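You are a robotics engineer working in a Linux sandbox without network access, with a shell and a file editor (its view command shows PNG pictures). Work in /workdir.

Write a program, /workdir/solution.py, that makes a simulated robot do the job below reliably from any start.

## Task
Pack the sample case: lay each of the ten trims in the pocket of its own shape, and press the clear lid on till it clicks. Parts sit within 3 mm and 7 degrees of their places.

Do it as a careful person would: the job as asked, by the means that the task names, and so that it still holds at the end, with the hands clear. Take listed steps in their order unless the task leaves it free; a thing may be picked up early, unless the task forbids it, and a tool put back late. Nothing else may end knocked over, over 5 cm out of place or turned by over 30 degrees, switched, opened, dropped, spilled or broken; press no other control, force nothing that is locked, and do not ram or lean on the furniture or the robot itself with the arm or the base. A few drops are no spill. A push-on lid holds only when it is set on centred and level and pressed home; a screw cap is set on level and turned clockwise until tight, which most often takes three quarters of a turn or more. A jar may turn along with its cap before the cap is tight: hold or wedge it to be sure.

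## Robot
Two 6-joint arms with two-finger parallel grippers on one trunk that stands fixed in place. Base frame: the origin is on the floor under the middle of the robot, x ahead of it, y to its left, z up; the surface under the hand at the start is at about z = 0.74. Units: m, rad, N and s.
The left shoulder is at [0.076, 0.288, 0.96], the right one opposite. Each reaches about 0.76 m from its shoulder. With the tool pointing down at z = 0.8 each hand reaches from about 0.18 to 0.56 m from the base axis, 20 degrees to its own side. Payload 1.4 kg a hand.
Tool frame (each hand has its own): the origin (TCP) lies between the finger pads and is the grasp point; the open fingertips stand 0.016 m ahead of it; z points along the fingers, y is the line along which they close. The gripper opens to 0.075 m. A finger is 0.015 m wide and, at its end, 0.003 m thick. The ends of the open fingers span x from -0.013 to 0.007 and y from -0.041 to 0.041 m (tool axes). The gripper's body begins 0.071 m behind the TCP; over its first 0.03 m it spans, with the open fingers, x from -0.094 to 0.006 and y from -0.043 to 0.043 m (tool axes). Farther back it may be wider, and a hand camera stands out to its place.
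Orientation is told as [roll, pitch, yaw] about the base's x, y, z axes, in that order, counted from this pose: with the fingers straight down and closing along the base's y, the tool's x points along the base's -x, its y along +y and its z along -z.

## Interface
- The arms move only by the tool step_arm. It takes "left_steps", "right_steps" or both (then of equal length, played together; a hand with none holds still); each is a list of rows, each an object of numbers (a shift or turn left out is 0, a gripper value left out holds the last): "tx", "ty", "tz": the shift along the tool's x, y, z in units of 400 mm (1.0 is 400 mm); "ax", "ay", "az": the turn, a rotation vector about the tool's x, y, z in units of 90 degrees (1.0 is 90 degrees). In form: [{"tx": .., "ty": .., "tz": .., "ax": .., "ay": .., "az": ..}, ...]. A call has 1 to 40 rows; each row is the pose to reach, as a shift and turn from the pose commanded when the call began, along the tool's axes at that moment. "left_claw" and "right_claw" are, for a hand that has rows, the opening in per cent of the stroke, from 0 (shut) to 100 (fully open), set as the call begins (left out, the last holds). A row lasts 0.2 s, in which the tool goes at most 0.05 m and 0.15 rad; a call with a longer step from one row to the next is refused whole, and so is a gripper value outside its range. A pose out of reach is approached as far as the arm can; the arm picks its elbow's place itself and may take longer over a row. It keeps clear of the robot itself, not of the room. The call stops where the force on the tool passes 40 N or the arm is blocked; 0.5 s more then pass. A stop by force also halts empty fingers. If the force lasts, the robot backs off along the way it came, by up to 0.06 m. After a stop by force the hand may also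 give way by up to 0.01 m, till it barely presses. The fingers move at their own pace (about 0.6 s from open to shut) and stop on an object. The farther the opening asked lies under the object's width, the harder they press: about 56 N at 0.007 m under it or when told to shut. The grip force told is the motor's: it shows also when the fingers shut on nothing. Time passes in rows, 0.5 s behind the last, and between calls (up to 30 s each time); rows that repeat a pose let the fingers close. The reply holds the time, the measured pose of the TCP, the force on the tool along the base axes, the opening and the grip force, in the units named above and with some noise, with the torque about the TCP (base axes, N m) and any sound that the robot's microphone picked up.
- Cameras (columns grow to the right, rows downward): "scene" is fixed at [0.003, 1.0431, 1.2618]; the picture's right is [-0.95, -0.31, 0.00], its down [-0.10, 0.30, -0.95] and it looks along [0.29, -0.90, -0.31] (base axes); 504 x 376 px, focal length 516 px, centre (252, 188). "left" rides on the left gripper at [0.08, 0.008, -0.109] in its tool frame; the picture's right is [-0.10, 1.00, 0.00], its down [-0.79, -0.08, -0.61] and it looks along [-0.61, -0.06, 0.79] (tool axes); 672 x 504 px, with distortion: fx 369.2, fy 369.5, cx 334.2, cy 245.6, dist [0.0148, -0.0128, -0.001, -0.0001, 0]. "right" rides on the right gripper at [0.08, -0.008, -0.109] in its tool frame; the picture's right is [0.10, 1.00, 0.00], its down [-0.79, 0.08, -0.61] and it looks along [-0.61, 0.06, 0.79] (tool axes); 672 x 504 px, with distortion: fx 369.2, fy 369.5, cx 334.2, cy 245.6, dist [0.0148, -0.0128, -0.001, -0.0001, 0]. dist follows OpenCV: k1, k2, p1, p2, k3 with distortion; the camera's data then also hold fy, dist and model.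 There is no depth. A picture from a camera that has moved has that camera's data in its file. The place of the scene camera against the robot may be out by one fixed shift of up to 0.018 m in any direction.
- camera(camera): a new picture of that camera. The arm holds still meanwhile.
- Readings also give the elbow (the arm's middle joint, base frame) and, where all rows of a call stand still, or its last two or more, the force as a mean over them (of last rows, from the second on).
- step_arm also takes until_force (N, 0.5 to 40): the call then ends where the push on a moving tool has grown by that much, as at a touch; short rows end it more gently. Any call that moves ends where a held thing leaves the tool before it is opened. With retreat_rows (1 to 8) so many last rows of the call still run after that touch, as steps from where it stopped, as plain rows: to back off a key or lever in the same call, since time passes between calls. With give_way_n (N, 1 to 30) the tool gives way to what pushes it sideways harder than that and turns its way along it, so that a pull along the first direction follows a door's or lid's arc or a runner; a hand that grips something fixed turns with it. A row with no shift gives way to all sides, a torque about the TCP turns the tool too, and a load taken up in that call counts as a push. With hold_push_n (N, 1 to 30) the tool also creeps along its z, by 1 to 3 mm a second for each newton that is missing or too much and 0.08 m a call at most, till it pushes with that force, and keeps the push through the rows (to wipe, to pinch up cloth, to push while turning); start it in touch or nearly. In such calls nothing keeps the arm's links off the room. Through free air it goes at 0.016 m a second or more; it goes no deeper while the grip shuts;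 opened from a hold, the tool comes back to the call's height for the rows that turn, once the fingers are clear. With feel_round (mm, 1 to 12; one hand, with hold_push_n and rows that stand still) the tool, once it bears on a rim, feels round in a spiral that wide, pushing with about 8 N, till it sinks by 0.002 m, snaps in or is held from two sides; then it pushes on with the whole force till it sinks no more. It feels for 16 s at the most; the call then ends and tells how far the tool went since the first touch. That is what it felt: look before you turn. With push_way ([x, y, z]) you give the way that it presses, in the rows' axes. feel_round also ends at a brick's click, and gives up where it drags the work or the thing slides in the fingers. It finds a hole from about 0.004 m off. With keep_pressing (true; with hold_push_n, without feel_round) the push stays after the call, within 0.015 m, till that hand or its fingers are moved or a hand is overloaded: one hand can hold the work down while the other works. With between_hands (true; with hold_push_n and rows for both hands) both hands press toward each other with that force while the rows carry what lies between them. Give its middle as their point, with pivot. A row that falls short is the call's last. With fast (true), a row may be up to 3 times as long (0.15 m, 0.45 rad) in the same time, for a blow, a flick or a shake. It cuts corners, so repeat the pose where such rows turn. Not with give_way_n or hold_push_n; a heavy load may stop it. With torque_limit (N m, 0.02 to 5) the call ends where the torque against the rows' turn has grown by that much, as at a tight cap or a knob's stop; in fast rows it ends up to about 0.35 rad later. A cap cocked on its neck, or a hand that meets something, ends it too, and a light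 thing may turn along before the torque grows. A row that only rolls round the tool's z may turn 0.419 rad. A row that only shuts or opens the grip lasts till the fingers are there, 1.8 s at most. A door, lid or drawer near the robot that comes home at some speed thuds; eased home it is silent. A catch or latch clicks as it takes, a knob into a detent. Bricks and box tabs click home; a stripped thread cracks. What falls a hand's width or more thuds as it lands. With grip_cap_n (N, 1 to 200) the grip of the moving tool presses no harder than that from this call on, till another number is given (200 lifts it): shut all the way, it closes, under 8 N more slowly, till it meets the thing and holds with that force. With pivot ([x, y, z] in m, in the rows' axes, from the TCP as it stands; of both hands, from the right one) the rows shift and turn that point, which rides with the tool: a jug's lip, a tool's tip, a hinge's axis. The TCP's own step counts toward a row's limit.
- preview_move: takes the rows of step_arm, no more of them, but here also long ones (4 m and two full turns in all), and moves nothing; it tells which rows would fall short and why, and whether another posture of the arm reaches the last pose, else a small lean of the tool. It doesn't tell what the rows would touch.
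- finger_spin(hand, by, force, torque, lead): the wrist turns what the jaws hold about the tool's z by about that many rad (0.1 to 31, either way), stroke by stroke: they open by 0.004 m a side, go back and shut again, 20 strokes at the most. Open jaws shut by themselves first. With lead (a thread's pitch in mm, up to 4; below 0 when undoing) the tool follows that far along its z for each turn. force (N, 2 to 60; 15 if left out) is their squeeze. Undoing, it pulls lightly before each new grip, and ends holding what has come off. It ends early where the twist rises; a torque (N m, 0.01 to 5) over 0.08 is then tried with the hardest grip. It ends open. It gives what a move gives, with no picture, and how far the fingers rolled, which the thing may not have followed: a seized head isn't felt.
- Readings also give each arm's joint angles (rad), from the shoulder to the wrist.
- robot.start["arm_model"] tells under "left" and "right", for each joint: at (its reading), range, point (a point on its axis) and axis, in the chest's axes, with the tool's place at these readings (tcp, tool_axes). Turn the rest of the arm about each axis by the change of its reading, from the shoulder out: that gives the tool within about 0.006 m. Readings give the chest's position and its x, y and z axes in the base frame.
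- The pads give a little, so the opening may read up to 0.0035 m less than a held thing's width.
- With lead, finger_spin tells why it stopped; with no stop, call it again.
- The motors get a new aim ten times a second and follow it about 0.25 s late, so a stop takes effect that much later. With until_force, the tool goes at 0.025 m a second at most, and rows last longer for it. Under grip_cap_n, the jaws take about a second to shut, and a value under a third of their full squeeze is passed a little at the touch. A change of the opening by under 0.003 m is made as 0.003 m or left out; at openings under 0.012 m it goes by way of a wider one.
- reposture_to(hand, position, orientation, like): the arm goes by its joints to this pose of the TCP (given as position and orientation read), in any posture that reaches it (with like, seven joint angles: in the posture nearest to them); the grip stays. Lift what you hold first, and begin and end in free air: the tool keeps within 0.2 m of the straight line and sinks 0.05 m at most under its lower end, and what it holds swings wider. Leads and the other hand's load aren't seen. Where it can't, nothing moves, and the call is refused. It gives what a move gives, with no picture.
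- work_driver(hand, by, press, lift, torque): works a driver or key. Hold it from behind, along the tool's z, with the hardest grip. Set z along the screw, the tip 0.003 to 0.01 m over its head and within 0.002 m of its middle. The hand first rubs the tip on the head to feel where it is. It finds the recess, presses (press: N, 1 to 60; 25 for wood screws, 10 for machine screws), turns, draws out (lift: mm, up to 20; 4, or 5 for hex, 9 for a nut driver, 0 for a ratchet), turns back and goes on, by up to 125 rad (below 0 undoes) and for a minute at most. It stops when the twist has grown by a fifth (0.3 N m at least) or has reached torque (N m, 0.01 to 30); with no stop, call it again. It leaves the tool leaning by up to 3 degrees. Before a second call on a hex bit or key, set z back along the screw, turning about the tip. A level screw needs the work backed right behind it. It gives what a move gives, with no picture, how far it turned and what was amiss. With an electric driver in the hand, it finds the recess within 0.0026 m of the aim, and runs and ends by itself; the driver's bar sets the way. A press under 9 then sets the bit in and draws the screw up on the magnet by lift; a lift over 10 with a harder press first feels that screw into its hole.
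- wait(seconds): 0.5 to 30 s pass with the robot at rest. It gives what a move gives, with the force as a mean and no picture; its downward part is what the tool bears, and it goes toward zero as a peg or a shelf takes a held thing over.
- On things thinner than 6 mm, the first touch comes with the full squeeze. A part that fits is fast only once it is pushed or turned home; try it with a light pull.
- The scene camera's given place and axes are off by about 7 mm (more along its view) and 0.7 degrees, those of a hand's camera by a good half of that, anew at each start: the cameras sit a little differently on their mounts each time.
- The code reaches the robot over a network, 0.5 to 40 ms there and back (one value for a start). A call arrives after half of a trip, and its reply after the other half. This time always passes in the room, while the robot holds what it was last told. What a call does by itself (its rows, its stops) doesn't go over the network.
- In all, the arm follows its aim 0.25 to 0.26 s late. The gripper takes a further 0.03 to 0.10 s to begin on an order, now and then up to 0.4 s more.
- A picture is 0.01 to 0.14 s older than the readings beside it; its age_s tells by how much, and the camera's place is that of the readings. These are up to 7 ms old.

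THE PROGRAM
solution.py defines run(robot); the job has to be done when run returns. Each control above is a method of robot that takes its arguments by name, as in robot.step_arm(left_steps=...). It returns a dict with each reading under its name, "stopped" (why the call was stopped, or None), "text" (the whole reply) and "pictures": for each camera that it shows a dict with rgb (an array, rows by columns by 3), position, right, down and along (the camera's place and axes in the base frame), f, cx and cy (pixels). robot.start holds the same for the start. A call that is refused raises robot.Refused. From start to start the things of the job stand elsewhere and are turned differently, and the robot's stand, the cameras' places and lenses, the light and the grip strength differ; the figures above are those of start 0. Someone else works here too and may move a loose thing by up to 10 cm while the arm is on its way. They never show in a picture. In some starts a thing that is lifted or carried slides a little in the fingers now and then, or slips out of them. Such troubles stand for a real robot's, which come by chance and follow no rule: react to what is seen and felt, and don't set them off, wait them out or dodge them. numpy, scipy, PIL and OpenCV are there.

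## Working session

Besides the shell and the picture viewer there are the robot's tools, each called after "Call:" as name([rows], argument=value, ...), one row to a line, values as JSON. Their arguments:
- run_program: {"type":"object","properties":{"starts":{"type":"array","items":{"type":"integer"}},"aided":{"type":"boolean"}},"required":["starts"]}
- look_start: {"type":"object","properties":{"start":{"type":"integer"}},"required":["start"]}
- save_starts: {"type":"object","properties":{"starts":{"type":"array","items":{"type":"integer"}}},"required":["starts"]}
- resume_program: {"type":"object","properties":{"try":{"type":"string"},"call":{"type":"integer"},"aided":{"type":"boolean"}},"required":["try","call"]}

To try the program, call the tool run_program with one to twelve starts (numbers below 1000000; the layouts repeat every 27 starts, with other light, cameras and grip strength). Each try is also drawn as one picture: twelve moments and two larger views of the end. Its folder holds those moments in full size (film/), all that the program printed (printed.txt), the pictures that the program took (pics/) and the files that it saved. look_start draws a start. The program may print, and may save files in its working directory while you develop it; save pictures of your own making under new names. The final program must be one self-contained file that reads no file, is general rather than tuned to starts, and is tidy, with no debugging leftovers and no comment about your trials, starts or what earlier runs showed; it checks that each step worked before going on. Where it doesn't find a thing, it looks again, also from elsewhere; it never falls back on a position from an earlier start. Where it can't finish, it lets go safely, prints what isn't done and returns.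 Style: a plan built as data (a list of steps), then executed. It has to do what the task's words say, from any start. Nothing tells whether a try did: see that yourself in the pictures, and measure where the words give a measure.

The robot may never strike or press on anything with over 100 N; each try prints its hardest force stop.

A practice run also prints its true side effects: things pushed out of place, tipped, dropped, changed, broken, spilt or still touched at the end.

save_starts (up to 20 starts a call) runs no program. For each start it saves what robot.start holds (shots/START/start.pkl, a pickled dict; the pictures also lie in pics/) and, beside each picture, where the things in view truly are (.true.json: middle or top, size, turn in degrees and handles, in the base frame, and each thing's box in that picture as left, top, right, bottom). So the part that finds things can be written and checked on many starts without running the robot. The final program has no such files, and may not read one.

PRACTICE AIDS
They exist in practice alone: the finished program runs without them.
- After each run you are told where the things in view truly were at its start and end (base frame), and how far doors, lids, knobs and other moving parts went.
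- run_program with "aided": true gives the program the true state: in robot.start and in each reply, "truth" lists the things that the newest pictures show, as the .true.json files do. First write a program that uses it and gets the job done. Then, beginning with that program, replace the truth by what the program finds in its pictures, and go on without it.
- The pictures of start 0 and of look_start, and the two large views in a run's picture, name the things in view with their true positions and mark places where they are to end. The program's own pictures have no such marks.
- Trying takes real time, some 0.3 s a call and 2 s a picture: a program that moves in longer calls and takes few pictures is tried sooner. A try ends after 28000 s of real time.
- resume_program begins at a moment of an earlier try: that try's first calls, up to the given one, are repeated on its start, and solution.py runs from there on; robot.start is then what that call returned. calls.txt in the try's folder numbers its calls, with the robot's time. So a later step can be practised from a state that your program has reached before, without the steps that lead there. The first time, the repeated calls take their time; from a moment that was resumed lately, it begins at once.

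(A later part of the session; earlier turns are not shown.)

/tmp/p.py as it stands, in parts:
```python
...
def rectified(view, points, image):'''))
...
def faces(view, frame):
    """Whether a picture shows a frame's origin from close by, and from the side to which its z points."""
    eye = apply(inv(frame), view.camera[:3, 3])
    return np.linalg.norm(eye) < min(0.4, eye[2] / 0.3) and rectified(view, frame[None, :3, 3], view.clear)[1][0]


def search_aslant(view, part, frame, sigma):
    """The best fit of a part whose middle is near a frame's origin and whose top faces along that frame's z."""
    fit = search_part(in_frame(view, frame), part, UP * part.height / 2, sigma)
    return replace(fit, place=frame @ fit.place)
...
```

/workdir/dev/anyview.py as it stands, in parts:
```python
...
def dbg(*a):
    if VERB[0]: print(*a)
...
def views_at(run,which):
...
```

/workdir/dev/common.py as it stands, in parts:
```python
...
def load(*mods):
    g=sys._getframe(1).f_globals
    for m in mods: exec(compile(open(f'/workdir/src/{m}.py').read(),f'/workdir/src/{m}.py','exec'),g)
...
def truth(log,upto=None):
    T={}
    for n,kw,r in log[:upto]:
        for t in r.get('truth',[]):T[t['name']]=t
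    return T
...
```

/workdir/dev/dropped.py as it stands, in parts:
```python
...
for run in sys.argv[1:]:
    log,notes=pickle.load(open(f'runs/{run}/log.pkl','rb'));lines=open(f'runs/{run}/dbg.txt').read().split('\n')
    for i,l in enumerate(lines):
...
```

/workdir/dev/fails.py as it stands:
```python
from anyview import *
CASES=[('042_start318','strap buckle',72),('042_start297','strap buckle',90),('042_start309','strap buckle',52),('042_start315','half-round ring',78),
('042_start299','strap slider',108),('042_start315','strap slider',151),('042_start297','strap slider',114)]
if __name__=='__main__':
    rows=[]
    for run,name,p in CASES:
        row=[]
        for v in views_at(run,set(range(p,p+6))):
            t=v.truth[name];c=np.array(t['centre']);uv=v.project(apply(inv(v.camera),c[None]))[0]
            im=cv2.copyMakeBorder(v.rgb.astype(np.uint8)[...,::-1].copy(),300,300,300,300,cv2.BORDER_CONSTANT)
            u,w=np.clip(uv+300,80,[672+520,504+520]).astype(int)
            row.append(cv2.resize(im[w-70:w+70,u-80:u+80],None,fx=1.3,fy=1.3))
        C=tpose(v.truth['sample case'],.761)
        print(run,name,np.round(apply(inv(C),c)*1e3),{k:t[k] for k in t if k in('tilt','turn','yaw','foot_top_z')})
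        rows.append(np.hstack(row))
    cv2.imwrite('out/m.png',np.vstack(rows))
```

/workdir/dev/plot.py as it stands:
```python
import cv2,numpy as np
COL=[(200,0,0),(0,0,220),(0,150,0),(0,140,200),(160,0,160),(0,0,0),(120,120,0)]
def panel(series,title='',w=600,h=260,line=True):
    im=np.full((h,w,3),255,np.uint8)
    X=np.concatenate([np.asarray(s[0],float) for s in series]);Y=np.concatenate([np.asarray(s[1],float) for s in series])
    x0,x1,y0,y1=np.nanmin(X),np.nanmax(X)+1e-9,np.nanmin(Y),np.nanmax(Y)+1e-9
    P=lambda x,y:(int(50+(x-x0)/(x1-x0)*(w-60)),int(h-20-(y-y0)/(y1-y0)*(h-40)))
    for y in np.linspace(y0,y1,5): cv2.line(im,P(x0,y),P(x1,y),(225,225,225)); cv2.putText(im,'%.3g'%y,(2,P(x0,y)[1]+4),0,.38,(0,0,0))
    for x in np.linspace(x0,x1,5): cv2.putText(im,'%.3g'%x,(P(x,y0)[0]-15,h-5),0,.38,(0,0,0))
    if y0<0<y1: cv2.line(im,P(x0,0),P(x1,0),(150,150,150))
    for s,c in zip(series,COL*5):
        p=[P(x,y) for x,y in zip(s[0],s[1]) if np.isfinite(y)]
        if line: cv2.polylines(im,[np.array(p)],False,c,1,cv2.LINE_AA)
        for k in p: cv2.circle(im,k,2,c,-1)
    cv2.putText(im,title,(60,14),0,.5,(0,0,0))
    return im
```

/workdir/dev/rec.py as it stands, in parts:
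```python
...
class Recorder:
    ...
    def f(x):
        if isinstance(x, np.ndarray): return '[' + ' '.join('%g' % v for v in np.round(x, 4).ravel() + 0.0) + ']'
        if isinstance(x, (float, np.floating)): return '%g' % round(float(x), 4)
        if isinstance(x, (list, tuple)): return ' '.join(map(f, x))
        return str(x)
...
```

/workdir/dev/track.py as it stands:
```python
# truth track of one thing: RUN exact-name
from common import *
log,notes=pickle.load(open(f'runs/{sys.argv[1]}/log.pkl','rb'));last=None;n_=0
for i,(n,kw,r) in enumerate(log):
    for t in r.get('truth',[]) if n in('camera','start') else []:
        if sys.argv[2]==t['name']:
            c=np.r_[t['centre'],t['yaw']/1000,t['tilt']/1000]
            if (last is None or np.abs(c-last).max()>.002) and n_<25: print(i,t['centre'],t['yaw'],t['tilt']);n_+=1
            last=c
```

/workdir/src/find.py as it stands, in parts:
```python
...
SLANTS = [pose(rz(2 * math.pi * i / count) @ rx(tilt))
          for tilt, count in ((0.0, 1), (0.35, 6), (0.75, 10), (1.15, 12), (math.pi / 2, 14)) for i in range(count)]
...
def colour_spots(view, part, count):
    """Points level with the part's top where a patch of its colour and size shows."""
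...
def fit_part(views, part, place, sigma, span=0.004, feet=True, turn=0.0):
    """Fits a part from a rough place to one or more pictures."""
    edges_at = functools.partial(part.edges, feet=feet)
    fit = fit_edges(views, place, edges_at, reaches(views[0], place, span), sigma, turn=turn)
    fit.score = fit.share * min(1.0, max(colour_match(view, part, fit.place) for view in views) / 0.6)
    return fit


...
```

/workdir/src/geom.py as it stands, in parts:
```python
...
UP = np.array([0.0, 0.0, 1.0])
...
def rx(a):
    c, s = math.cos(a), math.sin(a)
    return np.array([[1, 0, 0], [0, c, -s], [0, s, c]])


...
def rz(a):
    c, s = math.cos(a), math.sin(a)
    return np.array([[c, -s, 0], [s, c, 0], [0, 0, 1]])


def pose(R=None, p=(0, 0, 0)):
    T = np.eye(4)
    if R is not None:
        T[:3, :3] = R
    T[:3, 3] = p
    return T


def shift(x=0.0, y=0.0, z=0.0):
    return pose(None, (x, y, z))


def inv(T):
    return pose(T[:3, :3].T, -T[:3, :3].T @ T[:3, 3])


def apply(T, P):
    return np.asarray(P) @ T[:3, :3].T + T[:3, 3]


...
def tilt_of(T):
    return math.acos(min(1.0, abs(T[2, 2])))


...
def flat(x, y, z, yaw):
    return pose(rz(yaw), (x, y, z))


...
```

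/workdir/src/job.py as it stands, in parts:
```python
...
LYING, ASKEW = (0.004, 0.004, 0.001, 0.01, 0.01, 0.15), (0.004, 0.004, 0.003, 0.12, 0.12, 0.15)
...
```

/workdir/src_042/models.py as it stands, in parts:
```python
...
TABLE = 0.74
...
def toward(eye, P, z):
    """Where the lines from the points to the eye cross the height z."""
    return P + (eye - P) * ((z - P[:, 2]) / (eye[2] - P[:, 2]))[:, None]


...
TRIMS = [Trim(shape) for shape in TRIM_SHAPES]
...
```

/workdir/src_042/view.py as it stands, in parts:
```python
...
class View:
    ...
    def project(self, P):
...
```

Call:
run_program(starts=[351,354,357,360,363,369], aided=true)

```text
start 351: the program ran to its end; ended at 2521 s after 1679 calls; force stops 0; side effects: none; picture: runs/045_start351/film.png
truly, at the start (base frame, m): sample case middle [0.33, -0.01, 0.75], turned -90.0 degrees; strap buckle middle [0.515, 0.177, 0.746], turned 119.0 degrees; round ring middle [0.385, -0.207, 0.745], turned 162.0 degrees; wedge cord lock middle [0.29, -0.184, 0.746], turned 99.0 degrees; strap slider middle [0.602, 0.2, 0.745], turned -86.0 degrees; triangle ring middle [0.314, -0.24, 0.745], turned -133.0 degrees; oval cord lock middle [0.587, 0.124, 0.746], turned 111.0 degrees; strap hook middle [0.495, -0.252, 0.745], turned 153.0 degrees; half-round ring middle [0.634, -0.012, 0.745], turned -41.0 degrees; ladder lock middle [0.616, -0.229, 0.745], turned -61.0 degrees; bell cord end middle [0.219, 0.065, 0.747], turned -86.0 degrees; sample case lid middle [0.484, -0.016, 0.764], turned -90.0 degrees; toggle spring middle [0.28, 0.436, 0.753], turned -90.0 degrees; green toggle button middle [0.276, 0.349, 0.759], turned -90.0 degrees; toggle spring middle [0.28,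 0.472, 0.753], turned -90.0 degrees; yellow toggle button middle [0.324, 0.349, 0.759], turned -90.0 degrees
truly, at the end (base frame, m): sample case middle [0.33, -0.01, 0.75], turned -90.0 degrees; strap buckle middle [0.359, 0.09, 0.762], turned 90.0 degrees; round ring middle [0.36, 0.04, 0.761], turned -127.0 degrees; wedge cord lock middle [0.361, -0.01, 0.762], turned -89.0 degrees; strap slider middle [0.361, -0.059, 0.761], turned -92.0 degrees; triangle ring middle [0.363, -0.111, 0.761], turned 90.0 degrees; oval cord lock middle [0.299, 0.089, 0.762], turned -90.0 degrees; strap hook middle [0.297, 0.04, 0.761], turned -90.0 degrees; half-round ring middle [0.298, -0.01, 0.761], turned -90.0 degrees; ladder lock middle [0.299, -0.06, 0.761], turned -90.0 degrees; bell cord end middle [0.231, 0.024, 0.752], turned -95.0 degrees; sample case lid middle [0.484, -0.016, 0.764], turned -90.0 degrees; rotor middle [0.258, -0.501, 0.747], turned -70.0 degrees; small thumb nut middle [0.258, -0.565, 0.747], turned -90.0 degrees; green toggle button middle [0.276, 0.349, 0.759], turned -90.0 degrees; floor disc middle [0.252, -0.423, 0.745], turned -90.0 degrees
lay the wedge cord lock in its pocket: the held thing left the tool (test)
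lay the triangle ring in its pocket: the held thing left the tool (test)
lay the triangle ring in its pocket: the triangle ring was not found
lay the bell cord end in its pocket: the held thing left the tool (test)
lay the bell cord end in its pocket: the bell cord end was not found
lay the round ring in its pocket: the held thing left the tool (test)
lay the strap hook in its pocket: the held thing left the tool (test)
lay the strap buckle in its pocket: the held thing left the tool (test)
lay the strap buckle in its pocket: the strap buckle is not where it was
lay the strap slider in its pocket: the held thing left the tool (test)
lay the oval cord lock in its pocket: the held thing left the tool (test)
lay the ladder lock in its pocket: the held thing left the tool (test)
lay the half-round ring in its pocket: the held thing left the tool (test)
press the lid on: not every trim is in its pocket
lay the bell cord end in its pocket: the bell cord end was not found
press the lid on: not every trim is in its pocket
lay the bell cord end in its pocket: the bell cord end was not found
press the lid on: not every trim is in its pocket
lay the bell cord end in its pocket: the bell cord end was not found
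press the lid on: not every trim is in its pocket
lay the bell cord end in its pocket: the bell cord end was not found
press the lid on: not every trim is in its pocket
not done: bell cord end, lid

start 354: the program ran to its end; ended at 1923 s after 1296 calls; force stops 0; side effects: none; picture: runs/045_start354/film.png
truly, at the start (base frame, m): sample case middle [0.404, 0.079, 0.75], turned -87.0 degrees; strap buckle middle [0.579, 0.252, 0.746], turned -147.0 degrees; round ring middle [0.334, -0.215, 0.745], turned 169.0 degrees; wedge cord lock middle [0.403, -0.215, 0.746], turned 16.0 degrees; strap slider middle [0.68, 0.192, 0.745], turned 178.0 degrees; triangle ring middle [0.421, -0.12, 0.745], turned -96.0 degrees; oval cord lock middle [0.307, 0.332, 0.746], turned 46.0 degrees; strap hook middle [0.632, -0.195, 0.745], turned -131.0 degrees; half-round ring middle [0.537, 0.146, 0.745], turned 149.0 degrees; ladder lock middle [0.501, -0.142, 0.745], turned -72.0 degrees; bell cord end middle [0.524, 0.262, 0.747], turned -164.0 degrees; sample case lid middle [0.724, 0.041, 0.764], turned 12.0 degrees; toggle spring middle [0.38, 0.522, 0.753], turned -90.0 degrees; toggle spring middle [0.38, 0.558, 0.753], turned -90.0 degrees; toggle spring middle [0.38, 0.486, 0.753], turned -90.0 degrees; spring holder middle [0.38, 0.54, 0.744], turned -90.0 degrees
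truly, at the end (base frame, m): sample case middle [0.404, 0.079, 0.75], turned -87.0 degrees; strap buckle middle [0.429, 0.18, 0.762], turned -87.0 degrees; round ring middle [0.432, 0.13, 0.761], turned 103.0 degrees; wedge cord lock middle [0.435, 0.081, 0.762], turned -88.0 degrees; strap slider middle [0.438, 0.031, 0.761], turned -87.0 degrees; triangle ring middle [0.44, -0.02, 0.761], turned -87.0 degrees; oval cord lock middle [0.367, 0.178, 0.762], turned -87.0 degrees; strap hook middle [0.37, 0.128, 0.761], turned -87.0 degrees; half-round ring middle [0.372, 0.078, 0.761], turned -87.0 degrees; ladder lock middle [0.375, 0.026, 0.761], turned 93.0 degrees; bell cord end middle [0.377, -0.023, 0.763], turned -88.0 degrees; sample case lid middle [0.404, 0.079, 0.776], turned 93.0 degrees; toggle spring middle [0.38, 0.486, 0.753], turned -90.0 degrees; toggle spring middle [0.38, 0.522, 0.753], turned -90.0 degrees; small thumb nut middle [0.358, -0.515, 0.747], turned -90.0 degrees; green toggle button middle [0.376, 0.399, 0.759], turned -90.0 degrees
lay the oval cord lock in its pocket: the held thing left the tool (test)
lay the round ring in its pocket: the held thing left the tool (test)
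lay the wedge cord lock in its pocket: the held thing left the tool (test)
lay the triangle ring in its pocket: the held thing left the tool (test)
lay the triangle ring in its pocket: the triangle ring was not found
lay the bell cord end in its pocket: the held thing left the tool (test)
lay the bell cord end in its pocket: the bell cord end does not go into its seat
lay the ladder lock in its pocket: the held thing left the tool (test)
lay the half-round ring in its pocket: the held thing left the tool (test)
lay the strap buckle in its pocket: the held thing left the tool (test)
lay the strap hook in its pocket: the held thing left the tool (test)
lay the strap slider in its pocket: the held thing left the tool (test)
press the lid on: not every trim is in its pocket
the case is packed and closed

start 357: the program ran to its end; ended at 1689 s after 1173 calls; force stops 0; side effects: none; picture: runs/045_start357/film.png
truly, at the start (base frame, m): sample case middle [0.256, 0.121, 0.75], turned 91.0 degrees; strap buckle middle [0.459, 0.314, 0.746], turned 2.0 degrees; round ring middle [0.337, -0.059, 0.745], turned -79.0 degrees; wedge cord lock middle [0.502, -0.169, 0.746], turned 24.0 degrees; strap slider middle [0.342, 0.294, 0.745], turned -117.0 degrees; triangle ring middle [0.267, -0.073, 0.745], turned -77.0 degrees; oval cord lock middle [0.395, 0.286, 0.746], turned -168.0 degrees; strap hook middle [0.47, -0.077, 0.745], turned 44.0 degrees; half-round ring middle [0.618, -0.006, 0.745], turned -31.0 degrees; ladder lock middle [0.621, -0.112, 0.745], turned -149.0 degrees; bell cord end middle [0.386, 0.2, 0.747], turned -18.0 degrees; sample case lid middle [0.494, 0.114, 0.764], turned -90.0 degrees; drum hood middle [0.285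, -0.237, 0.75], turned -90.0 degrees; blue toggle button middle [0.324, 0.401, 0.759], turned -90.0 degrees; red toggle button middle [0.276, 0.401, 0.759], turned -90.0 degrees; baffle ring middle [0.38, -0.26, 0.749], turned -90.0 degrees
truly, at the end (base frame, m): sample case middle [0.256, 0.121, 0.75], turned 91.0 degrees; strap buckle middle [0.226, 0.021, 0.762], turned 92.0 degrees; round ring middle [0.227, 0.07, 0.761], turned 68.0 degrees; wedge cord lock middle [0.224, 0.121, 0.762], turned -90.0 degrees; strap slider middle [0.224, 0.171, 0.761], turned -89.0 degrees; triangle ring middle [0.222, 0.221, 0.761], turned 90.0 degrees; oval cord lock middle [0.287, 0.021, 0.762], turned 91.0 degrees; strap hook middle [0.287, 0.071, 0.761], turned -89.0 degrees; half-round ring middle [0.286, 0.122, 0.761], turned 91.0 degrees; ladder lock middle [0.284, 0.172, 0.761], turned 91.0 degrees; bell cord end middle [0.284, 0.222, 0.763], turned 92.0 degrees; sample case lid middle [0.256, 0.121, 0.776], turned -89.0 degrees; green toggle button middle [0.276, 0.449, 0.759], turned -90.0 degrees; yellow toggle button middle [0.324, 0.449, 0.759], turned -90.0 degrees; red toggle button middle [0.276, 0.401, 0.759], turned -90.0 degrees; small thumb nut middle [0.258, -0.465, 0.747], turned -90.0 degrees
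lay the strap slider in its pocket: the held thing left the tool (test)
lay the triangle ring in its pocket: the triangle ring is not where it was
lay the triangle ring in its pocket: the held thing left the tool (test)
lay the oval cord lock in its pocket: the held thing left the tool (test)
lay the bell cord end in its pocket: the held thing left the tool (test)
lay the round ring in its pocket: the held thing left the tool (test)
lay the strap buckle in its pocket: the held thing left the tool (test)
lay the wedge cord lock in its pocket: the held thing left the tool (test)
lay the strap hook in its pocket: the held thing left the tool (test)
lay the ladder lock in its pocket: the held thing left the tool (test)
lay the half-round ring in its pocket: the held thing left the tool (test)
the case is packed and closed

start 360: the program ran to its end; ended at 1483 s after 1059 calls; force stops 0; side effects: none; picture: runs/045_start360/film.png
truly, at the start (base frame, m): sample case middle [0.343, 0.08, 0.75], turned -88.0 degrees; strap buckle middle [0.531, 0.288, 0.746], turned 78.0 degrees; round ring middle [0.211, 0.043, 0.745], turned -51.0 degrees; wedge cord lock middle [0.518, -0.153, 0.746], turned 15.0 degrees; strap slider middle [0.664, 0.18, 0.745], turned -52.0 degrees; triangle ring middle [0.308, -0.156, 0.745], turned 167.0 degrees; oval cord lock middle [0.274, 0.254, 0.746], turned 17.0 degrees; strap hook middle [0.665, 0.101, 0.745], turned 136.0 degrees; half-round ring middle [0.393, 0.365, 0.745], turned -80.0 degrees; ladder lock middle [0.638, -0.13, 0.745], turned 151.0 degrees; bell cord end middle [0.34, 0.298, 0.747], turned -104.0 degrees; sample case lid middle [0.502, 0.09, 0.764], turned -90.0 degrees; drum hood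 middle [0.285, -0.237, 0.75], turned -90.0 degrees; baffle ring middle [0.38, -0.26, 0.749], turned -90.0 degrees; separator drum middle [0.471, -0.258, 0.776], turned -140.0 degrees; floor disc middle [0.252, -0.323, 0.745], turned -90.0 degrees
truly, at the end (base frame, m): sample case middle [0.343, 0.08, 0.75], turned -88.0 degrees; strap buckle middle [0.37, 0.181, 0.762], turned -89.0 degrees; round ring middle [0.372, 0.132, 0.761], turned 52.0 degrees; wedge cord lock middle [0.373, 0.081, 0.762], turned -89.0 degrees; strap slider middle [0.375, 0.032, 0.761], turned -88.0 degrees; triangle ring middle [0.378, -0.019, 0.761], turned -89.0 degrees; oval cord lock middle [0.309, 0.179, 0.762], turned -88.0 degrees; strap hook middle [0.309, 0.129, 0.761], turned -88.0 degrees; half-round ring middle [0.311, 0.08, 0.761], turned -88.0 degrees; ladder lock middle [0.314, 0.028, 0.761], turned -89.0 degrees; bell cord end middle [0.314, -0.022, 0.763], turned -88.0 degrees; sample case lid middle [0.343, 0.08, 0.776], turned 92.0 degrees; green toggle button middle [0.276, 0.449, 0.759], turned -90.0 degrees; yellow toggle button middle [0.324, 0.449, 0.759], turned -90.0 degrees; red toggle button middle [0.276, 0.401, 0.759], turned -90.0 degrees; blue toggle button middle [0.324, 0.401, 0.759], turned -90.0 degrees
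lay the oval cord lock in its pocket: the held thing left the tool (test)
lay the bell cord end in its pocket: the held thing left the tool (test)
lay the triangle ring in its pocket: the held thing left the tool (test)
lay the round ring in its pocket: the held thing left the tool (test)
lay the half-round ring in its pocket: the held thing left the tool (test)
lay the strap buckle in its pocket: the held thing left the tool (test)
lay the wedge cord lock in its pocket: the held thing left the tool (test)
lay the ladder lock in its pocket: the held thing left the tool (test)
lay the strap slider in its pocket: the held thing left the tool (test)
lay the strap hook in its pocket: the held thing left the tool (test)
the case is packed and closed

start 363: the program ran to its end; ended at 1351 s after 930 calls; force stops 0; side effects: none; picture: runs/045_start363/film.png
truly, at the start (base frame, m): sample case middle [0.33, 0.09, 0.75], turned -90.0 degrees; strap buckle middle [0.352, 0.283, 0.746], turned 134.0 degrees; round ring middle [0.443, -0.146, 0.745], turned -153.0 degrees; wedge cord lock middle [0.205, 0.028, 0.746], turned -57.0 degrees; strap slider middle [0.435, -0.04, 0.745], turned 7.0 degrees; triangle ring middle [0.347, -0.085, 0.745], turned 79.0 degrees; oval cord lock middle [0.217, 0.092, 0.746], turned 31.0 degrees; strap hook middle [0.536, -0.007, 0.745], turned 171.0 degrees; half-round ring middle [0.454, 0.248, 0.745], turned -22.0 degrees; ladder lock middle [0.672, -0.044, 0.745], turned -19.0 degrees; bell cord end middle [0.442, 0.412, 0.747], turned 71.0 degrees; sample case lid middle [0.556, 0.132, 0.764], turned -5.0 degrees; drum hood middle [0.285, -0.237, 0.75], turned -90.0 degrees; baffle ring middle [0.38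, -0.26, 0.749], turned -90.0 degrees; red toggle button middle [0.276, 0.401, 0.759], turned -90.0 degrees; blue toggle button middle [0.324, 0.401, 0.759], turned -90.0 degrees
truly, at the end (base frame, m): sample case middle [0.33, 0.09, 0.75], turned -90.0 degrees; strap buckle middle [0.36, 0.19, 0.762], turned -90.0 degrees; round ring middle [0.361, 0.14, 0.761], turned -145.0 degrees; wedge cord lock middle [0.361, 0.091, 0.762], turned -90.0 degrees; strap slider middle [0.36, 0.04, 0.761], turned -90.0 degrees; triangle ring middle [0.362, -0.009, 0.761], turned -90.0 degrees; oval cord lock middle [0.298, 0.19, 0.762], turned -91.0 degrees; strap hook middle [0.297, 0.141, 0.761], turned -90.0 degrees; half-round ring middle [0.3, 0.09, 0.761], turned -87.0 degrees; ladder lock middle [0.299, 0.041, 0.761], turned -90.0 degrees; bell cord end middle [0.299, -0.011, 0.763], turned -90.0 degrees; sample case lid middle [0.33, 0.09, 0.776], turned -90.0 degrees; green toggle button middle [0.276, 0.449, 0.759], turned -90.0 degrees; yellow toggle button middle [0.324, 0.449, 0.759], turned -90.0 degrees; red toggle button middle [0.276, 0.401, 0.759], turned -90.0 degrees; small thumb nut middle [0.258, -0.465, 0.747], turned -90.0 degrees
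lay the oval cord lock in its pocket: the held thing left the tool (test)
lay the strap buckle in its pocket: the held thing left the tool (test)
lay the wedge cord lock in its pocket: the wedge cord lock cannot be reached yet
lay the triangle ring in its pocket: the held thing left the tool (test)
lay the half-round ring in its pocket: the held thing left the tool (test)
lay the bell cord end in its pocket: the held thing left the tool (test)
lay the round ring in its pocket: the held thing left the tool (test)
lay the strap slider in its pocket: the held thing left the tool (test)
lay the strap hook in its pocket: the held thing left the tool (test)
lay the ladder lock in its pocket: the held thing left the tool (test)
press the lid on: not every trim is in its pocket
lay the wedge cord lock in its pocket: the wedge cord lock cannot be reached yet
press the lid on: not every trim is in its pocket
lay the wedge cord lock in its pocket: the held thing left the tool (test)
the case is packed and closed

start 369: the program ran to its end; ended at 1710 s after 1182 calls; force stops 0; side effects: none; picture: runs/045_start369/film.png
truly, at the start (base frame, m): sample case middle [0.33, -0.06, 0.75], turned -90.0 degrees; strap buckle middle [0.495, 0.156, 0.746], turned 150.0 degrees; round ring middle [0.355, -0.318, 0.745], turned -77.0 degrees; wedge cord lock middle [0.227, -0.235, 0.746], turned 71.0 degrees; strap slider middle [0.536, 0.27, 0.745], turned 113.0 degrees; triangle ring middle [0.242, -0.289, 0.745], turned 85.0 degrees; oval cord lock middle [0.437, 0.108, 0.746], turned 102.0 degrees; strap hook middle [0.451, -0.243, 0.745], turned 160.0 degrees; half-round ring middle [0.211, 0.002, 0.745], turned 26.0 degrees; ladder lock middle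 [0.54, -0.252, 0.745], turned 7.0 degrees; bell cord end middle [0.25, 0.111, 0.747], turned 89.0 degrees; sample case lid middle [0.607, -0.035, 0.764], turned 49.0 degrees; toggle spring middle [0.28, 0.386, 0.753], turned -90.0 degrees; toggle spring middle [0.28, 0.422, 0.753], turned -90.0 degrees; toggle spring middle [0.28, 0.458, 0.753], turned -90.0 degrees; spring holder middle [0.28, 0.44, 0.744], turned -90.0 degrees
truly, at the end (base frame, m): sample case middle [0.33, -0.06, 0.75], turned -90.0 degrees; strap buckle middle [0.36, 0.039, 0.762], turned -90.0 degrees; round ring middle [0.359, -0.009, 0.761], turned 44.0 degrees; wedge cord lock middle [0.36, -0.06, 0.762], turned -90.0 degrees; strap slider middle [0.36, -0.11, 0.761], turned 90.0 degrees; triangle ring middle [0.361, -0.159, 0.761], turned 89.0 degrees; oval cord lock middle [0.298, 0.04, 0.762], turned 90.0 degrees; strap hook middle [0.297, -0.011, 0.761], turned -90.0 degrees; half-round ring middle [0.299, -0.06, 0.761], turned -90.0 degrees; ladder lock middle [0.298, -0.11, 0.761], turned -90.0 degrees; bell cord end middle [0.298, -0.16, 0.763], turned -90.0 degrees; sample case lid middle [0.33, -0.06, 0.776], turned 90.0 degrees; spring holder middle [0.28, 0.44, 0.744], turned -90.0 degrees; drum hood middle [0.285, -0.387, 0.75], turned -90.0 degrees; small thumb nut middle [0.258, -0.615, 0.747], turned -90.0 degrees; separator base middle [0.395, -0.605, 0.779], turned -90.0 degrees
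lay the wedge cord lock in its pocket: the wedge cord lock is not where it was
lay the wedge cord lock in its pocket: the held thing left the tool (test)
lay the triangle ring in its pocket: the held thing left the tool (test)
lay the bell cord end in its pocket: the held thing left the tool (test)
lay the round ring in its pocket: the held thing left the tool (test)
lay the half-round ring in its pocket: the held thing left the tool (test)
lay the strap hook in its pocket: the held thing left the tool (test)
lay the oval cord lock in its pocket: the held thing left the tool (test)
lay the strap buckle in its pocket: the held thing left the tool (test)
lay the strap slider in its pocket: the held thing left the tool (test)
lay the ladder lock in its pocket: the held thing left the tool (test)
the case is packed and closed
```

```bash
cd /workdir; grep -h "scoured" runs/045_start*/dbg.txt | cut -c1-120; grep -h -E "not found|reached yet" runs/045_start{351,354,363}/dbg.txt | cut -c1-120; PYTHONPATH=$PYTHONPATH:dev python - <<'E'
from common import *
for s in (351,354,357,360,363,369):
    log,notes=pickle.load(open(f'runs/045_start{s}/log.pkl','rb'));T=truth(log,len(log))
    print(s,[(n,t.get('tilt')) for n,t in T.items() if (t.get('tilt') or 0)>8 and any(k in n for k in('strap','ring','lock','bell'))])
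E
for x in "351 triangle ring" "351 bell cord end" "354 triangle ring" "363 wedge cord lock"; do set -- $x; s=$1; shift; echo $x; PYTHONPATH=$PYTHONPATH:dev python dev/track.py 045_start$s "$*" | cut -c1-80 | head -12; done
```

```text
744s c514 p110 scoured round ring 0.8069 [0.38 -0.1453 0.746] 0.7809
1184s c829 p171 scoured strap slider 0.9929 [0.3833 -0.0354 0.7606] 0.2158
1740s c1219 p243 scoured triangle ring 0.8428 [0.371 -0.1699 0.7544] 1.5486
575s c386 p82 scoured triangle ring 0.8671 [0.4463 -0.0704 0.7528] 1.5626
1141s c773 p165 scoured half-round ring 0.9754 [0.4761 0.1198 0.7466] 0.8317
1671s c1147 p237 scoured triangle ring 0.8832 [0.3995 -0.0978 0.7553] 1.5701
261s c198 p50 scoured strap slider 0.9965 [0.2562 0.2078 0.7609] 0.0174
1457s c1028 p184 scoured half-round ring 1 [0.3369 0.0343 0.7465] 0.5451
258s c190 p50 scoured oval cord lock 1 [0.2802 0.2268 0.7467] 0.4136
1171s c846 p178 scoured strap slider 0.9867 [0.4 0.0395 0.7611] 0.0085
460s c334 p76 scoured triangle ring 0.9651 [0.3811 -0.2156 0.7498] 1.563
810s c563 p119 scoured round ring 0.9825 [0.3599 -0.1965 0.745] 0.7085
382s c278 p62 FAILED lay the triangle ring in its pocket the triangle ring was not found
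577s c402 p86 FAILED lay the bell cord end in its pocket the bell cord end was not found
1933s c1345 p269 FAILED lay the bell cord end in its pocket the bell cord end was not found
2106s c1450 p292 FAILED lay the bell cord end in its pocket the bell cord end was not found
2278s c1555 p315 FAILED lay the bell cord end in its pocket the bell cord end was not found
2450s c1660 p338 FAILED lay the bell cord end in its pocket the bell cord end was not found
726s c480 p104 FAILED lay the triangle ring in its pocket the triangle ring was not found
282s c205 p48 FAILED lay the wedge cord lock in its pocket the wedge cord lock cannot be reached yet
1053s c734 p136 FAILED lay the wedge cord lock in its pocket the wedge cord lock cannot be reached yet
351 [('strap buckle', 180), ('triangle ring', 180), ('bell cord end', 90)]
354 [('ladder lock', 180)]
357 [('round ring', 180), ('wedge cord lock', 180), ('strap hook', 180)]
360 []
363 []
369 [('triangle ring', 180)]
351 triangle ring
0 [0.314, -0.24, 0.745] -133.0 0
189 [0.37, -0.159, 0.75] 177.0 90
423 [0.369, -0.167, 0.75] 175.0 90
540 [0.369, -0.17, 0.75] 176.0 90
1232 [0.368, -0.181, 0.745] -123.0 180
1251 [0.357, -0.111, 0.808] 91.0 178
1254 [0.362, -0.111, 0.773] 90.0 180
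1257 [0.363, -0.111, 0.763] 90.0 180
1262 [0.363, -0.111, 0.761] 90.0 180
351 bell cord end
0 [0.219, 0.065, 0.747] -86.0 0
306 [0.231, 0.024, 0.752] -95.0 90
354 triangle ring
0 [0.421, -0.12, 0.745] -96.0 0
309 [0.446, -0.065, 0.756] -177.0 90
399 [0.448, -0.084, 0.756] -173.0 90
637 [0.402, -0.094, 0.756] 159.0 90
1160 [0.395, -0.11, 0.745] 159.0 0
1177 [0.441, -0.027, 0.823] -89.0 1
1180 [0.441, -0.02, 0.777] -87.0 1
1183 [0.44, -0.021, 0.763] -87.0 1
1188 [0.44, -0.02, 0.761] -87.0 0
363 wedge cord lock
0 [0.205, 0.028, 0.746] -57.0 0
791 [0.369, 0.267, 0.809] -84.0 2
800 [0.365, 0.272, 0.746] -85.0 0
823 [0.371, 0.102, 0.767] -91.0 0
849 [0.364, 0.094, 0.815] -91.0 0
852 [0.36, 0.091, 0.776] -90.0 1
855 [0.361, 0.091, 0.763] -90.0 1
```

```bash
cd /workdir && cat > dev/flips.py <<'E'
from anyview import *
rows=[]
for run,name in [('045_start351','strap buckle'),('045_start354','ladder lock'),('045_start357','wedge cord lock'),('045_start357','strap hook'),('045_start369','triangle ring')]:
    L=open(f'runs/{run}/dbg.txt').read().split('\n')
    ks=[int(l.split()[2][1:]) for l in L if 'refit '+name in l]
    row=[]
    vs=list(views_at(run,set(ks)));up=[v for v in vs if v.truth[name].get('tilt',0)<90][-1:];dn=[v for v in vs if v.truth[name].get('tilt',0)>90][-2:]
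    for v in up+dn:
        c=np.array(v.truth[name]['centre']);uv=v.project(apply(inv(v.camera),c[None]))[0]
        im=cv2.copyMakeBorder(v.rgb.astype(np.uint8)[...,::-1].copy(),300,300,300,300,cv2.BORDER_CONSTANT);u,w=(uv+300).astype(int)
        t=cv2.resize(im[w-65:w+65,u-80:u+80],None,fx=2,fy=2,interpolation=cv2.INTER_CUBIC)
        t=np.clip(255*(t/255.)**.7,0,255).astype(np.uint8)
        cv2.putText(t,str(v.truth[name].get('tilt',0)),(5,20),0,.7,(0,255,255),2);row.append(t)
    while len(row)<3: row.append(row[0]*0)
    rows.append(np.hstack(row))
cv2.imwrite('out/m.png',np.vstack(rows))
E
PYTHONPATH=$PYTHONPATH:dev python dev/flips.py
```

```text
(no output)
```

View /workdir/out/m.png

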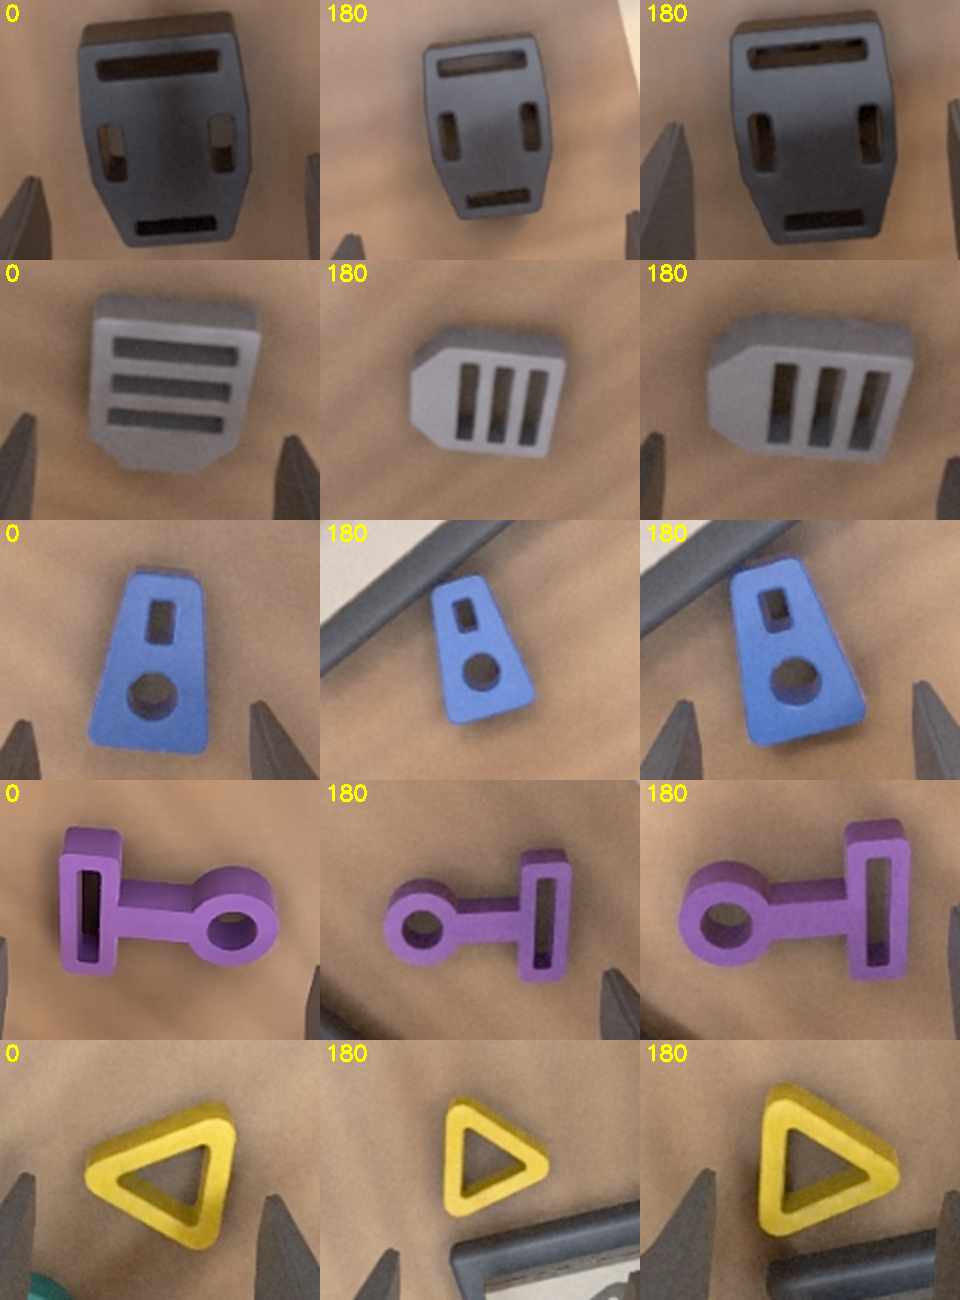

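```bash
cd /workdir && cat > dev/scour2.py <<'E'
from scour import *
run,name,p=[('045_start351','bell cord end',63),('045_start351','triangle ring',40),('045_start354','triangle ring',82)][int(sys.argv[1])]
part=[t for t in TRIMS if t.name==name][0];row=[]
for v in views_at(run,set(range(p+1,p+23))):
    c=np.array(v.truth[name]['centre']);eye=v.camera[:3,3]
    if not rectified(v,c[None],v.clear)[1][0] or np.linalg.norm(eye-c)>.4: continue
    spots=colour_spots(v,part,4);d=[np.linalg.norm(toward(eye,s[None],c[2])[0]-c) for s in spots]
    s=spots[int(np.argmin(d))]
    fits=sorted([search_aslant(v,part,shift(*s)@sl,ASKEW) for sl in SLANTS if faces(v,shift(*s)@sl)],key=lambda f:-f.score)
    print(v.k,np.round(np.array(d)*1e3),[(round(float(f.score),2),round(float(f.share),2),round(math.degrees(tilt_of(f.place))),round(1e3*np.linalg.norm(apply(f.place,UP*part.height/2)-c))) for f in fits[:3]])
    uv=v.project(apply(inv(v.camera),c[None]))[0];im=cv2.copyMakeBorder(v.rgb.astype(np.uint8)[...,::-1].copy(),300,300,300,300,cv2.BORDER_CONSTANT);u,w=(uv+300).astype(int)
    row.append(cv2.resize(im[w-40:w+40,u-40:u+40],None,fx=1.6,fy=1.6,interpolation=cv2.INTER_CUBIC))
row=(row+[row[0]*0]*10)[:10];cv2.imwrite(f'out/r{sys.argv[1]}.png',np.hstack(row))
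E
(PYTHONPATH=$PYTHONPATH:dev python dev/scour2.py 0 > /tmp/s0 2>&1 & PYTHONPATH=$PYTHONPATH:dev python dev/scour2.py 1 > /tmp/s1 2>&1;PYTHONPATH=$PYTHONPATH:dev python dev/scour2.py 2 > /tmp/s2 2>&1; wait); for i in 0 1 2; do cut -c1-150 /tmp/s$i; echo; done; python -c "
import cv2,numpy as np
cv2.imwrite('out/m.png',np.vstack([cv2.imread(f'out/r{i}.png') for i in range(3)]))"
```

```text
64 [7.] [(0.34, 0.6, 2, 8), (0.33, 0.56, 44, 13), (0.32, 0.63, 18, 9)]
65 [  9. 264. 279.] [(0.61, 0.61, 2, 3), (0.61, 0.61, 43, 4), (0.56, 0.56, 18, 2)]
66 [5.] [(0.54, 0.56, 20, 4), (0.54, 0.54, 44, 9), (0.46, 0.46, 41, 11)]
67 [  0. 256.] [(0.52, 0.52, 70, 10), (0.52, 0.52, 21, 6), (0.5, 0.5, 43, 6)]
69 [  9. 390. 510.] [(0.59, 0.59, 44, 2), (0.58, 0.58, 17, 4), (0.57, 0.57, 64, 4)]
70 [  5. 353.] [(0.66, 0.68, 18, 3), (0.65, 0.74, 43, 2), (0.62, 0.62, 19, 5)]
78 [348.   1. 255.] [(0.5, 0.5, 47, 7), (0.49, 0.62, 21, 4), (0.48, 0.52, 66, 8)]

41 [370.  30.   4. 425.] [(0.69, 0.81, 89, 7), (0.58, 0.59, 64, 13), (0.5, 0.52, 47, 6)]
42 [9.] [(0.44, 0.48, 41, 6), (0.4, 0.44, 63, 4), (0.38, 0.45, 88, 8)]
43 [5.] [(0.49, 0.49, 70, 8), (0.47, 0.53, 66, 9), (0.44, 0.44, 65, 7)]
44 [ 27. 506. 517. 521.] [(0.49, 0.49, 64, 23), (0.45, 0.45, 49, 19), (0.45, 0.59, 45, 21)]
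56 [5.] [(0.59, 0.62, 27, 2), (0.57, 0.87, 89, 7), (0.54, 0.54, 20, 7)]
61 [8.] [(0.48, 0.52, 49, 12), (0.46, 0.47, 46, 8), (0.43, 0.43, 64, 2)]
62 [13.] [(0.77, 0.77, 42, 8), (0.65, 0.65, 18, 5), (0.63, 0.63, 86, 16)]

83 [539.   3. 478.] [(0.76, 0.76, 89, 13), (0.56, 0.57, 46, 11), (0.53, 0.53, 63, 10)]
84 [539.   7.] [(0.66, 0.66, 17, 11), (0.63, 0.64, 35, 15), (0.61, 0.61, 22, 11)]
85 [3.] [(0.39, 0.58, 19, 6), (0.38, 0.54, 15, 9), (0.38, 0.43, 73, 10)]
88 [518.   7. 475. 738.] [(0.74, 0.74, 88, 17), (0.47, 0.47, 66, 10), (0.46, 0.48, 89, 15)]
94 [660.   7.] [(0.6, 0.94, 90, 3), (0.6, 0.94, 90, 3), (0.55, 0.67, 25, 5)]
95 [501.   7.] [(0.74, 0.91, 90, 3), (0.73, 0.9, 90, 3), (0.67, 0.67, 40, 9)]
102 [2.] [(0.46, 0.47, 71, 7), (0.32, 0.44, 60, 13), (0.32, 0.35, 68, 7)]
103 [4.] [(0.47, 0.47, 72, 7), (0.38, 0.38, 68, 7), (0.38, 0.43, 67, 14)]
```

View /workdir/out/m.png

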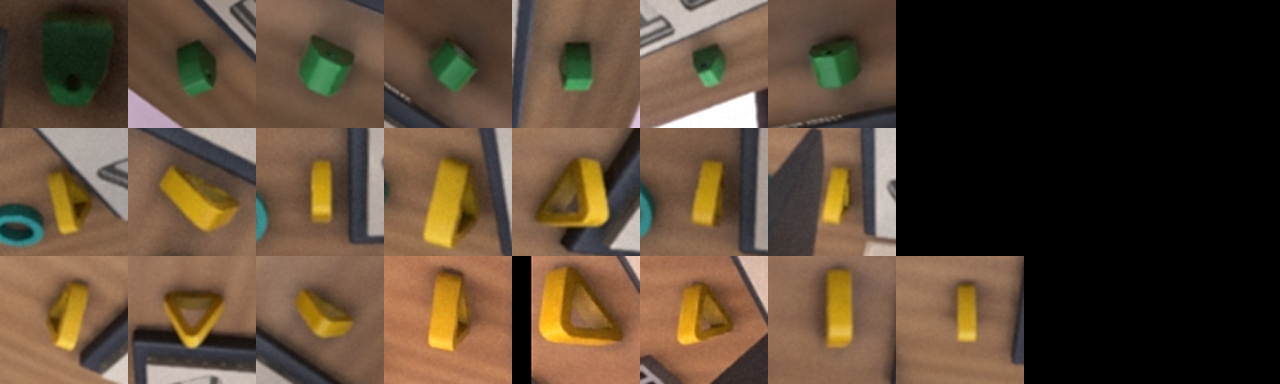

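```bash
cd /workdir && cat > dev/scour3.py <<'E'
from scour import *
def stands(part):
    turns=[pose(rx(math.pi/2)@rz(t))@shift(*-part.centre-UP*part.height/2) for t in np.radians(np.arange(0,360/len(part.shape.turns),3))]
    rises=np.array([-apply(T,part.rim)[:,2].min() for T in turns])
    return [shift(z=r)@T for i,(r,T) in enumerate(zip(rises,turns)) if r<=min(rises[i-1],rises[(i+1)%len(rises)])]
if sys.argv[1]=='n': print([(p.name,len(stands(p))) for p in TRIMS]);sys.exit()
for run,name,p in [('045_start351','bell cord end',63),('045_start351','triangle ring',40),('045_start354','triangle ring',82),('042_start315','half-round ring',78),('042_start297','strap slider',114),('045_start369','triangle ring',54)][int(sys.argv[1])::2]:
  part=[t for t in TRIMS if t.name==name][0];print(run,name)
  for v in views_at(run,set(range(p+1,p+23))):
    c=np.array(v.truth[name]['centre']);eye=v.camera[:3,3]
    if not rectified(v,c[None],v.clear)[1][0] or np.linalg.norm(eye-c)>.4: continue
    spots=colour_spots(v,part,4);d=[np.linalg.norm(toward(eye,s[None],c[2])[0]-c) for s in spots]
    s=spots[int(np.argmin(d))];t0=time.time()
    places=[flat(*s[:2],TABLE,a)@T for T in stands(part) for a in np.radians(range(0,360,20))]
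    fits=sorted([fit_part([v],part,P,(.005,.005,.001,.15,.15,.03) ,span=.007) for P in places if apply(inv(P),eye)[2]>.03],key=lambda f:-f.score-f.share)
    print(v.k,round(min(d)*1e3),[(round(float(f.score),2),round(float(f.share),2),round(math.degrees(tilt_of(f.place))),round(1e3*np.linalg.norm(apply(f.place,UP*part.height/2)-c)),round(math.degrees(math.atan2(f.place[1,2],f.place[0,2])))%180) for f in fits[:2]],round(time.time()-t0,1))
E
PYTHONPATH=$PYTHONPATH:dev python dev/scour3.py n; (PYTHONPATH=$PYTHONPATH:dev python dev/scour3.py 0 > /tmp/s0 2>&1 & PYTHONPATH=$PYTHONPATH:dev python dev/scour3.py 1 > /tmp/s1 2>&1; wait); cut -c1-150 /tmp/s0 /tmp/s1
```

```text
[('strap buckle', 4), ('round ring', 1), ('wedge cord lock', 5), ('strap slider', 2), ('triangle ring', 4), ('oval cord lock', 2), ('strap hook', 3), ('half-round ring', 12), ('ladder lock', 4), ('bell cord end', 6)]
045_start351 bell cord end
64 7 [(0.17, 0.48, 80, 12, 46), (0.16, 0.46, 85, 11, 79)] 0.4
65 9 [(0.17, 0.9, 90, 8, 177), (0.16, 0.89, 90, 8, 175)] 0.5
66 5 [(0.53, 0.53, 85, 6, 84), (0.17, 0.88, 90, 7, 175)] 0.4
67 0 [(0.5, 0.65, 80, 3, 170), (0.42, 0.66, 83, 1, 168)] 0.4
69 9 [(0.53, 0.61, 81, 7, 88), (0.54, 0.56, 83, 7, 71)] 0.4
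70 5 [(0.43, 0.92, 88, 3, 173), (0.38, 0.81, 89, 4, 177)] 0.5
78 1 [(0.17, 0.91, 89, 1, 176), (0.17, 0.91, 89, 1, 175)] 0.4
045_start354 triangle ring
83 3 [(0.87, 0.87, 80, 14, 114), (0.86, 0.86, 80, 12, 114)] 0.5
84 7 [(0.59, 0.59, 82, 14, 64), (0.56, 0.56, 84, 16, 88)] 0.5
85 3 [(0.74, 0.81, 89, 5, 97), (0.74, 0.8, 89, 8, 98)] 0.4
88 7 [(0.84, 0.84, 82, 15, 85), (0.82, 0.82, 82, 12, 85)] 0.5
94 7 [(0.61, 0.96, 90, 2, 97), (0.61, 0.96, 90, 3, 97)] 0.4
95 7 [(0.74, 0.91, 90, 2, 97), (0.74, 0.91, 90, 2, 96)] 0.5
102 2 [(0.81, 0.81, 88, 3, 99), (0.79, 0.79, 88, 6, 99)] 0.4
103 4 [(0.92, 0.92, 89, 8, 98), (0.91, 0.91, 90, 9, 97)] 0.4
042_start297 strap slider
115 27 [(0.3, 0.33, 88, 25, 78), (0.31, 0.31, 85, 24, 1)] 0.2
116 33 [(0.29, 0.29, 81, 33, 178), (0.28, 0.28, 80, 31, 0)] 0.2
117 40 [(0.35, 0.35, 75, 40, 37), (0.34, 0.34, 85, 42, 107)] 0.2
118 71 [(0.3, 0.3, 89, 72, 179), (0.29, 0.29, 86, 70, 0)] 0.2
119 24 [(0.27, 0.41, 84, 27, 1), (0.26, 0.39, 84, 27, 177)] 0.2
120 11 [(0.78, 0.78, 86, 14, 178), (0.77, 0.77, 86, 11, 178)] 0.2
126 38 [(0.9, 0.9, 82, 34, 0), (0.89, 0.89, 82, 36, 0)] 0.2
127 99 [(0.2, 0.2, 85, 102, 0), (0.2, 0.2, 86, 102, 0)] 0.2
128 28 [(0.31, 0.31, 84, 27, 172), (0.24, 0.24, 87, 24, 114)] 0.1
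134 5 [(0.52, 0.84, 80, 6, 0), (0.0, 0.96, 75, 6, 0)] 0.2
136 141 [(0.22, 0.22, 78, 141, 52), (0.2, 0.2, 79, 139, 63)] 0.2
045_start351 triangle ring
41 4 [(0.4, 0.83, 76, 5, 67), (0.4, 0.8, 75, 4, 67)] 0.4
42 9 [(0.84, 0.84, 90, 3, 87), (0.82, 0.82, 90, 5, 87)] 0.5
43 5 [(0.94, 0.94, 90, 6, 89), (0.91, 0.91, 89, 6, 88)] 0.4
44 27 [(0.48, 0.5, 81, 27, 75), (0.41, 0.5, 80, 27, 76)] 0.4
56 5 [(0.56, 0.82, 89, 2, 89), (0.55, 0.81, 89, 1, 88)] 0.4
61 8 [(0.93, 0.93, 85, 6, 81), (0.93, 0.93, 85, 3, 81)] 0.4
62 13 [(0.52, 0.52, 87, 12, 130), (0.49, 0.49, 89, 13, 149)] 0.3
042_start315 half-round ring
79 0 [(0.91, 0.91, 86, 5, 5), (0.87, 0.87, 86, 2, 5)] 1.0
80 2 [(0.96, 0.96, 90, 4, 4), (0.95, 0.95, 90, 3, 5)] 1.2
81 6 [(0.92, 0.92, 90, 7, 4), (0.87, 0.87, 90, 10, 4)] 1.5
82 6 [(0.92, 0.92, 89, 3, 5), (0.84, 0.84, 89, 6, 4)] 1.2
83 6 [(0.82, 0.82, 86, 3, 2), (0.8, 0.8, 86, 5, 3)] 1.2
84 5 [(0.92, 0.92, 90, 10, 4), (0.92, 0.92, 90, 9, 4)] 1.1
92 9 [(0.57, 0.57, 75, 9, 8), (0.56, 0.56, 76, 9, 8)] 1.2
100 6 [(0.53, 0.53, 72, 10, 179), (0.52, 0.52, 72, 10, 179)] 1.0
045_start369 triangle ring
55 4 [(0.7, 0.94, 90, 4, 102), (0.69, 0.94, 88, 7, 104)] 0.4
56 4 [(0.97, 0.97, 90, 6, 103), (0.96, 0.98, 90, 4, 102)] 0.4
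57 2 [(0.94, 0.94, 90, 4, 103), (0.94, 0.94, 89, 2, 104)] 0.4
58 5 [(0.55, 0.89, 89, 8, 101), (0.52, 0.89, 90, 11, 102)] 0.3
59 8 [(0.89, 0.92, 90, 6, 102), (0.88, 0.9, 89, 8, 103)] 0.4
70 1 [(0.74, 0.94, 89, 2, 102), (0.74, 0.92, 89, 5, 102)] 0.4
75 2 [(0.7, 0.96, 90, 3, 103), (0.7, 0.95, 90, 2, 102)] 0.4
```

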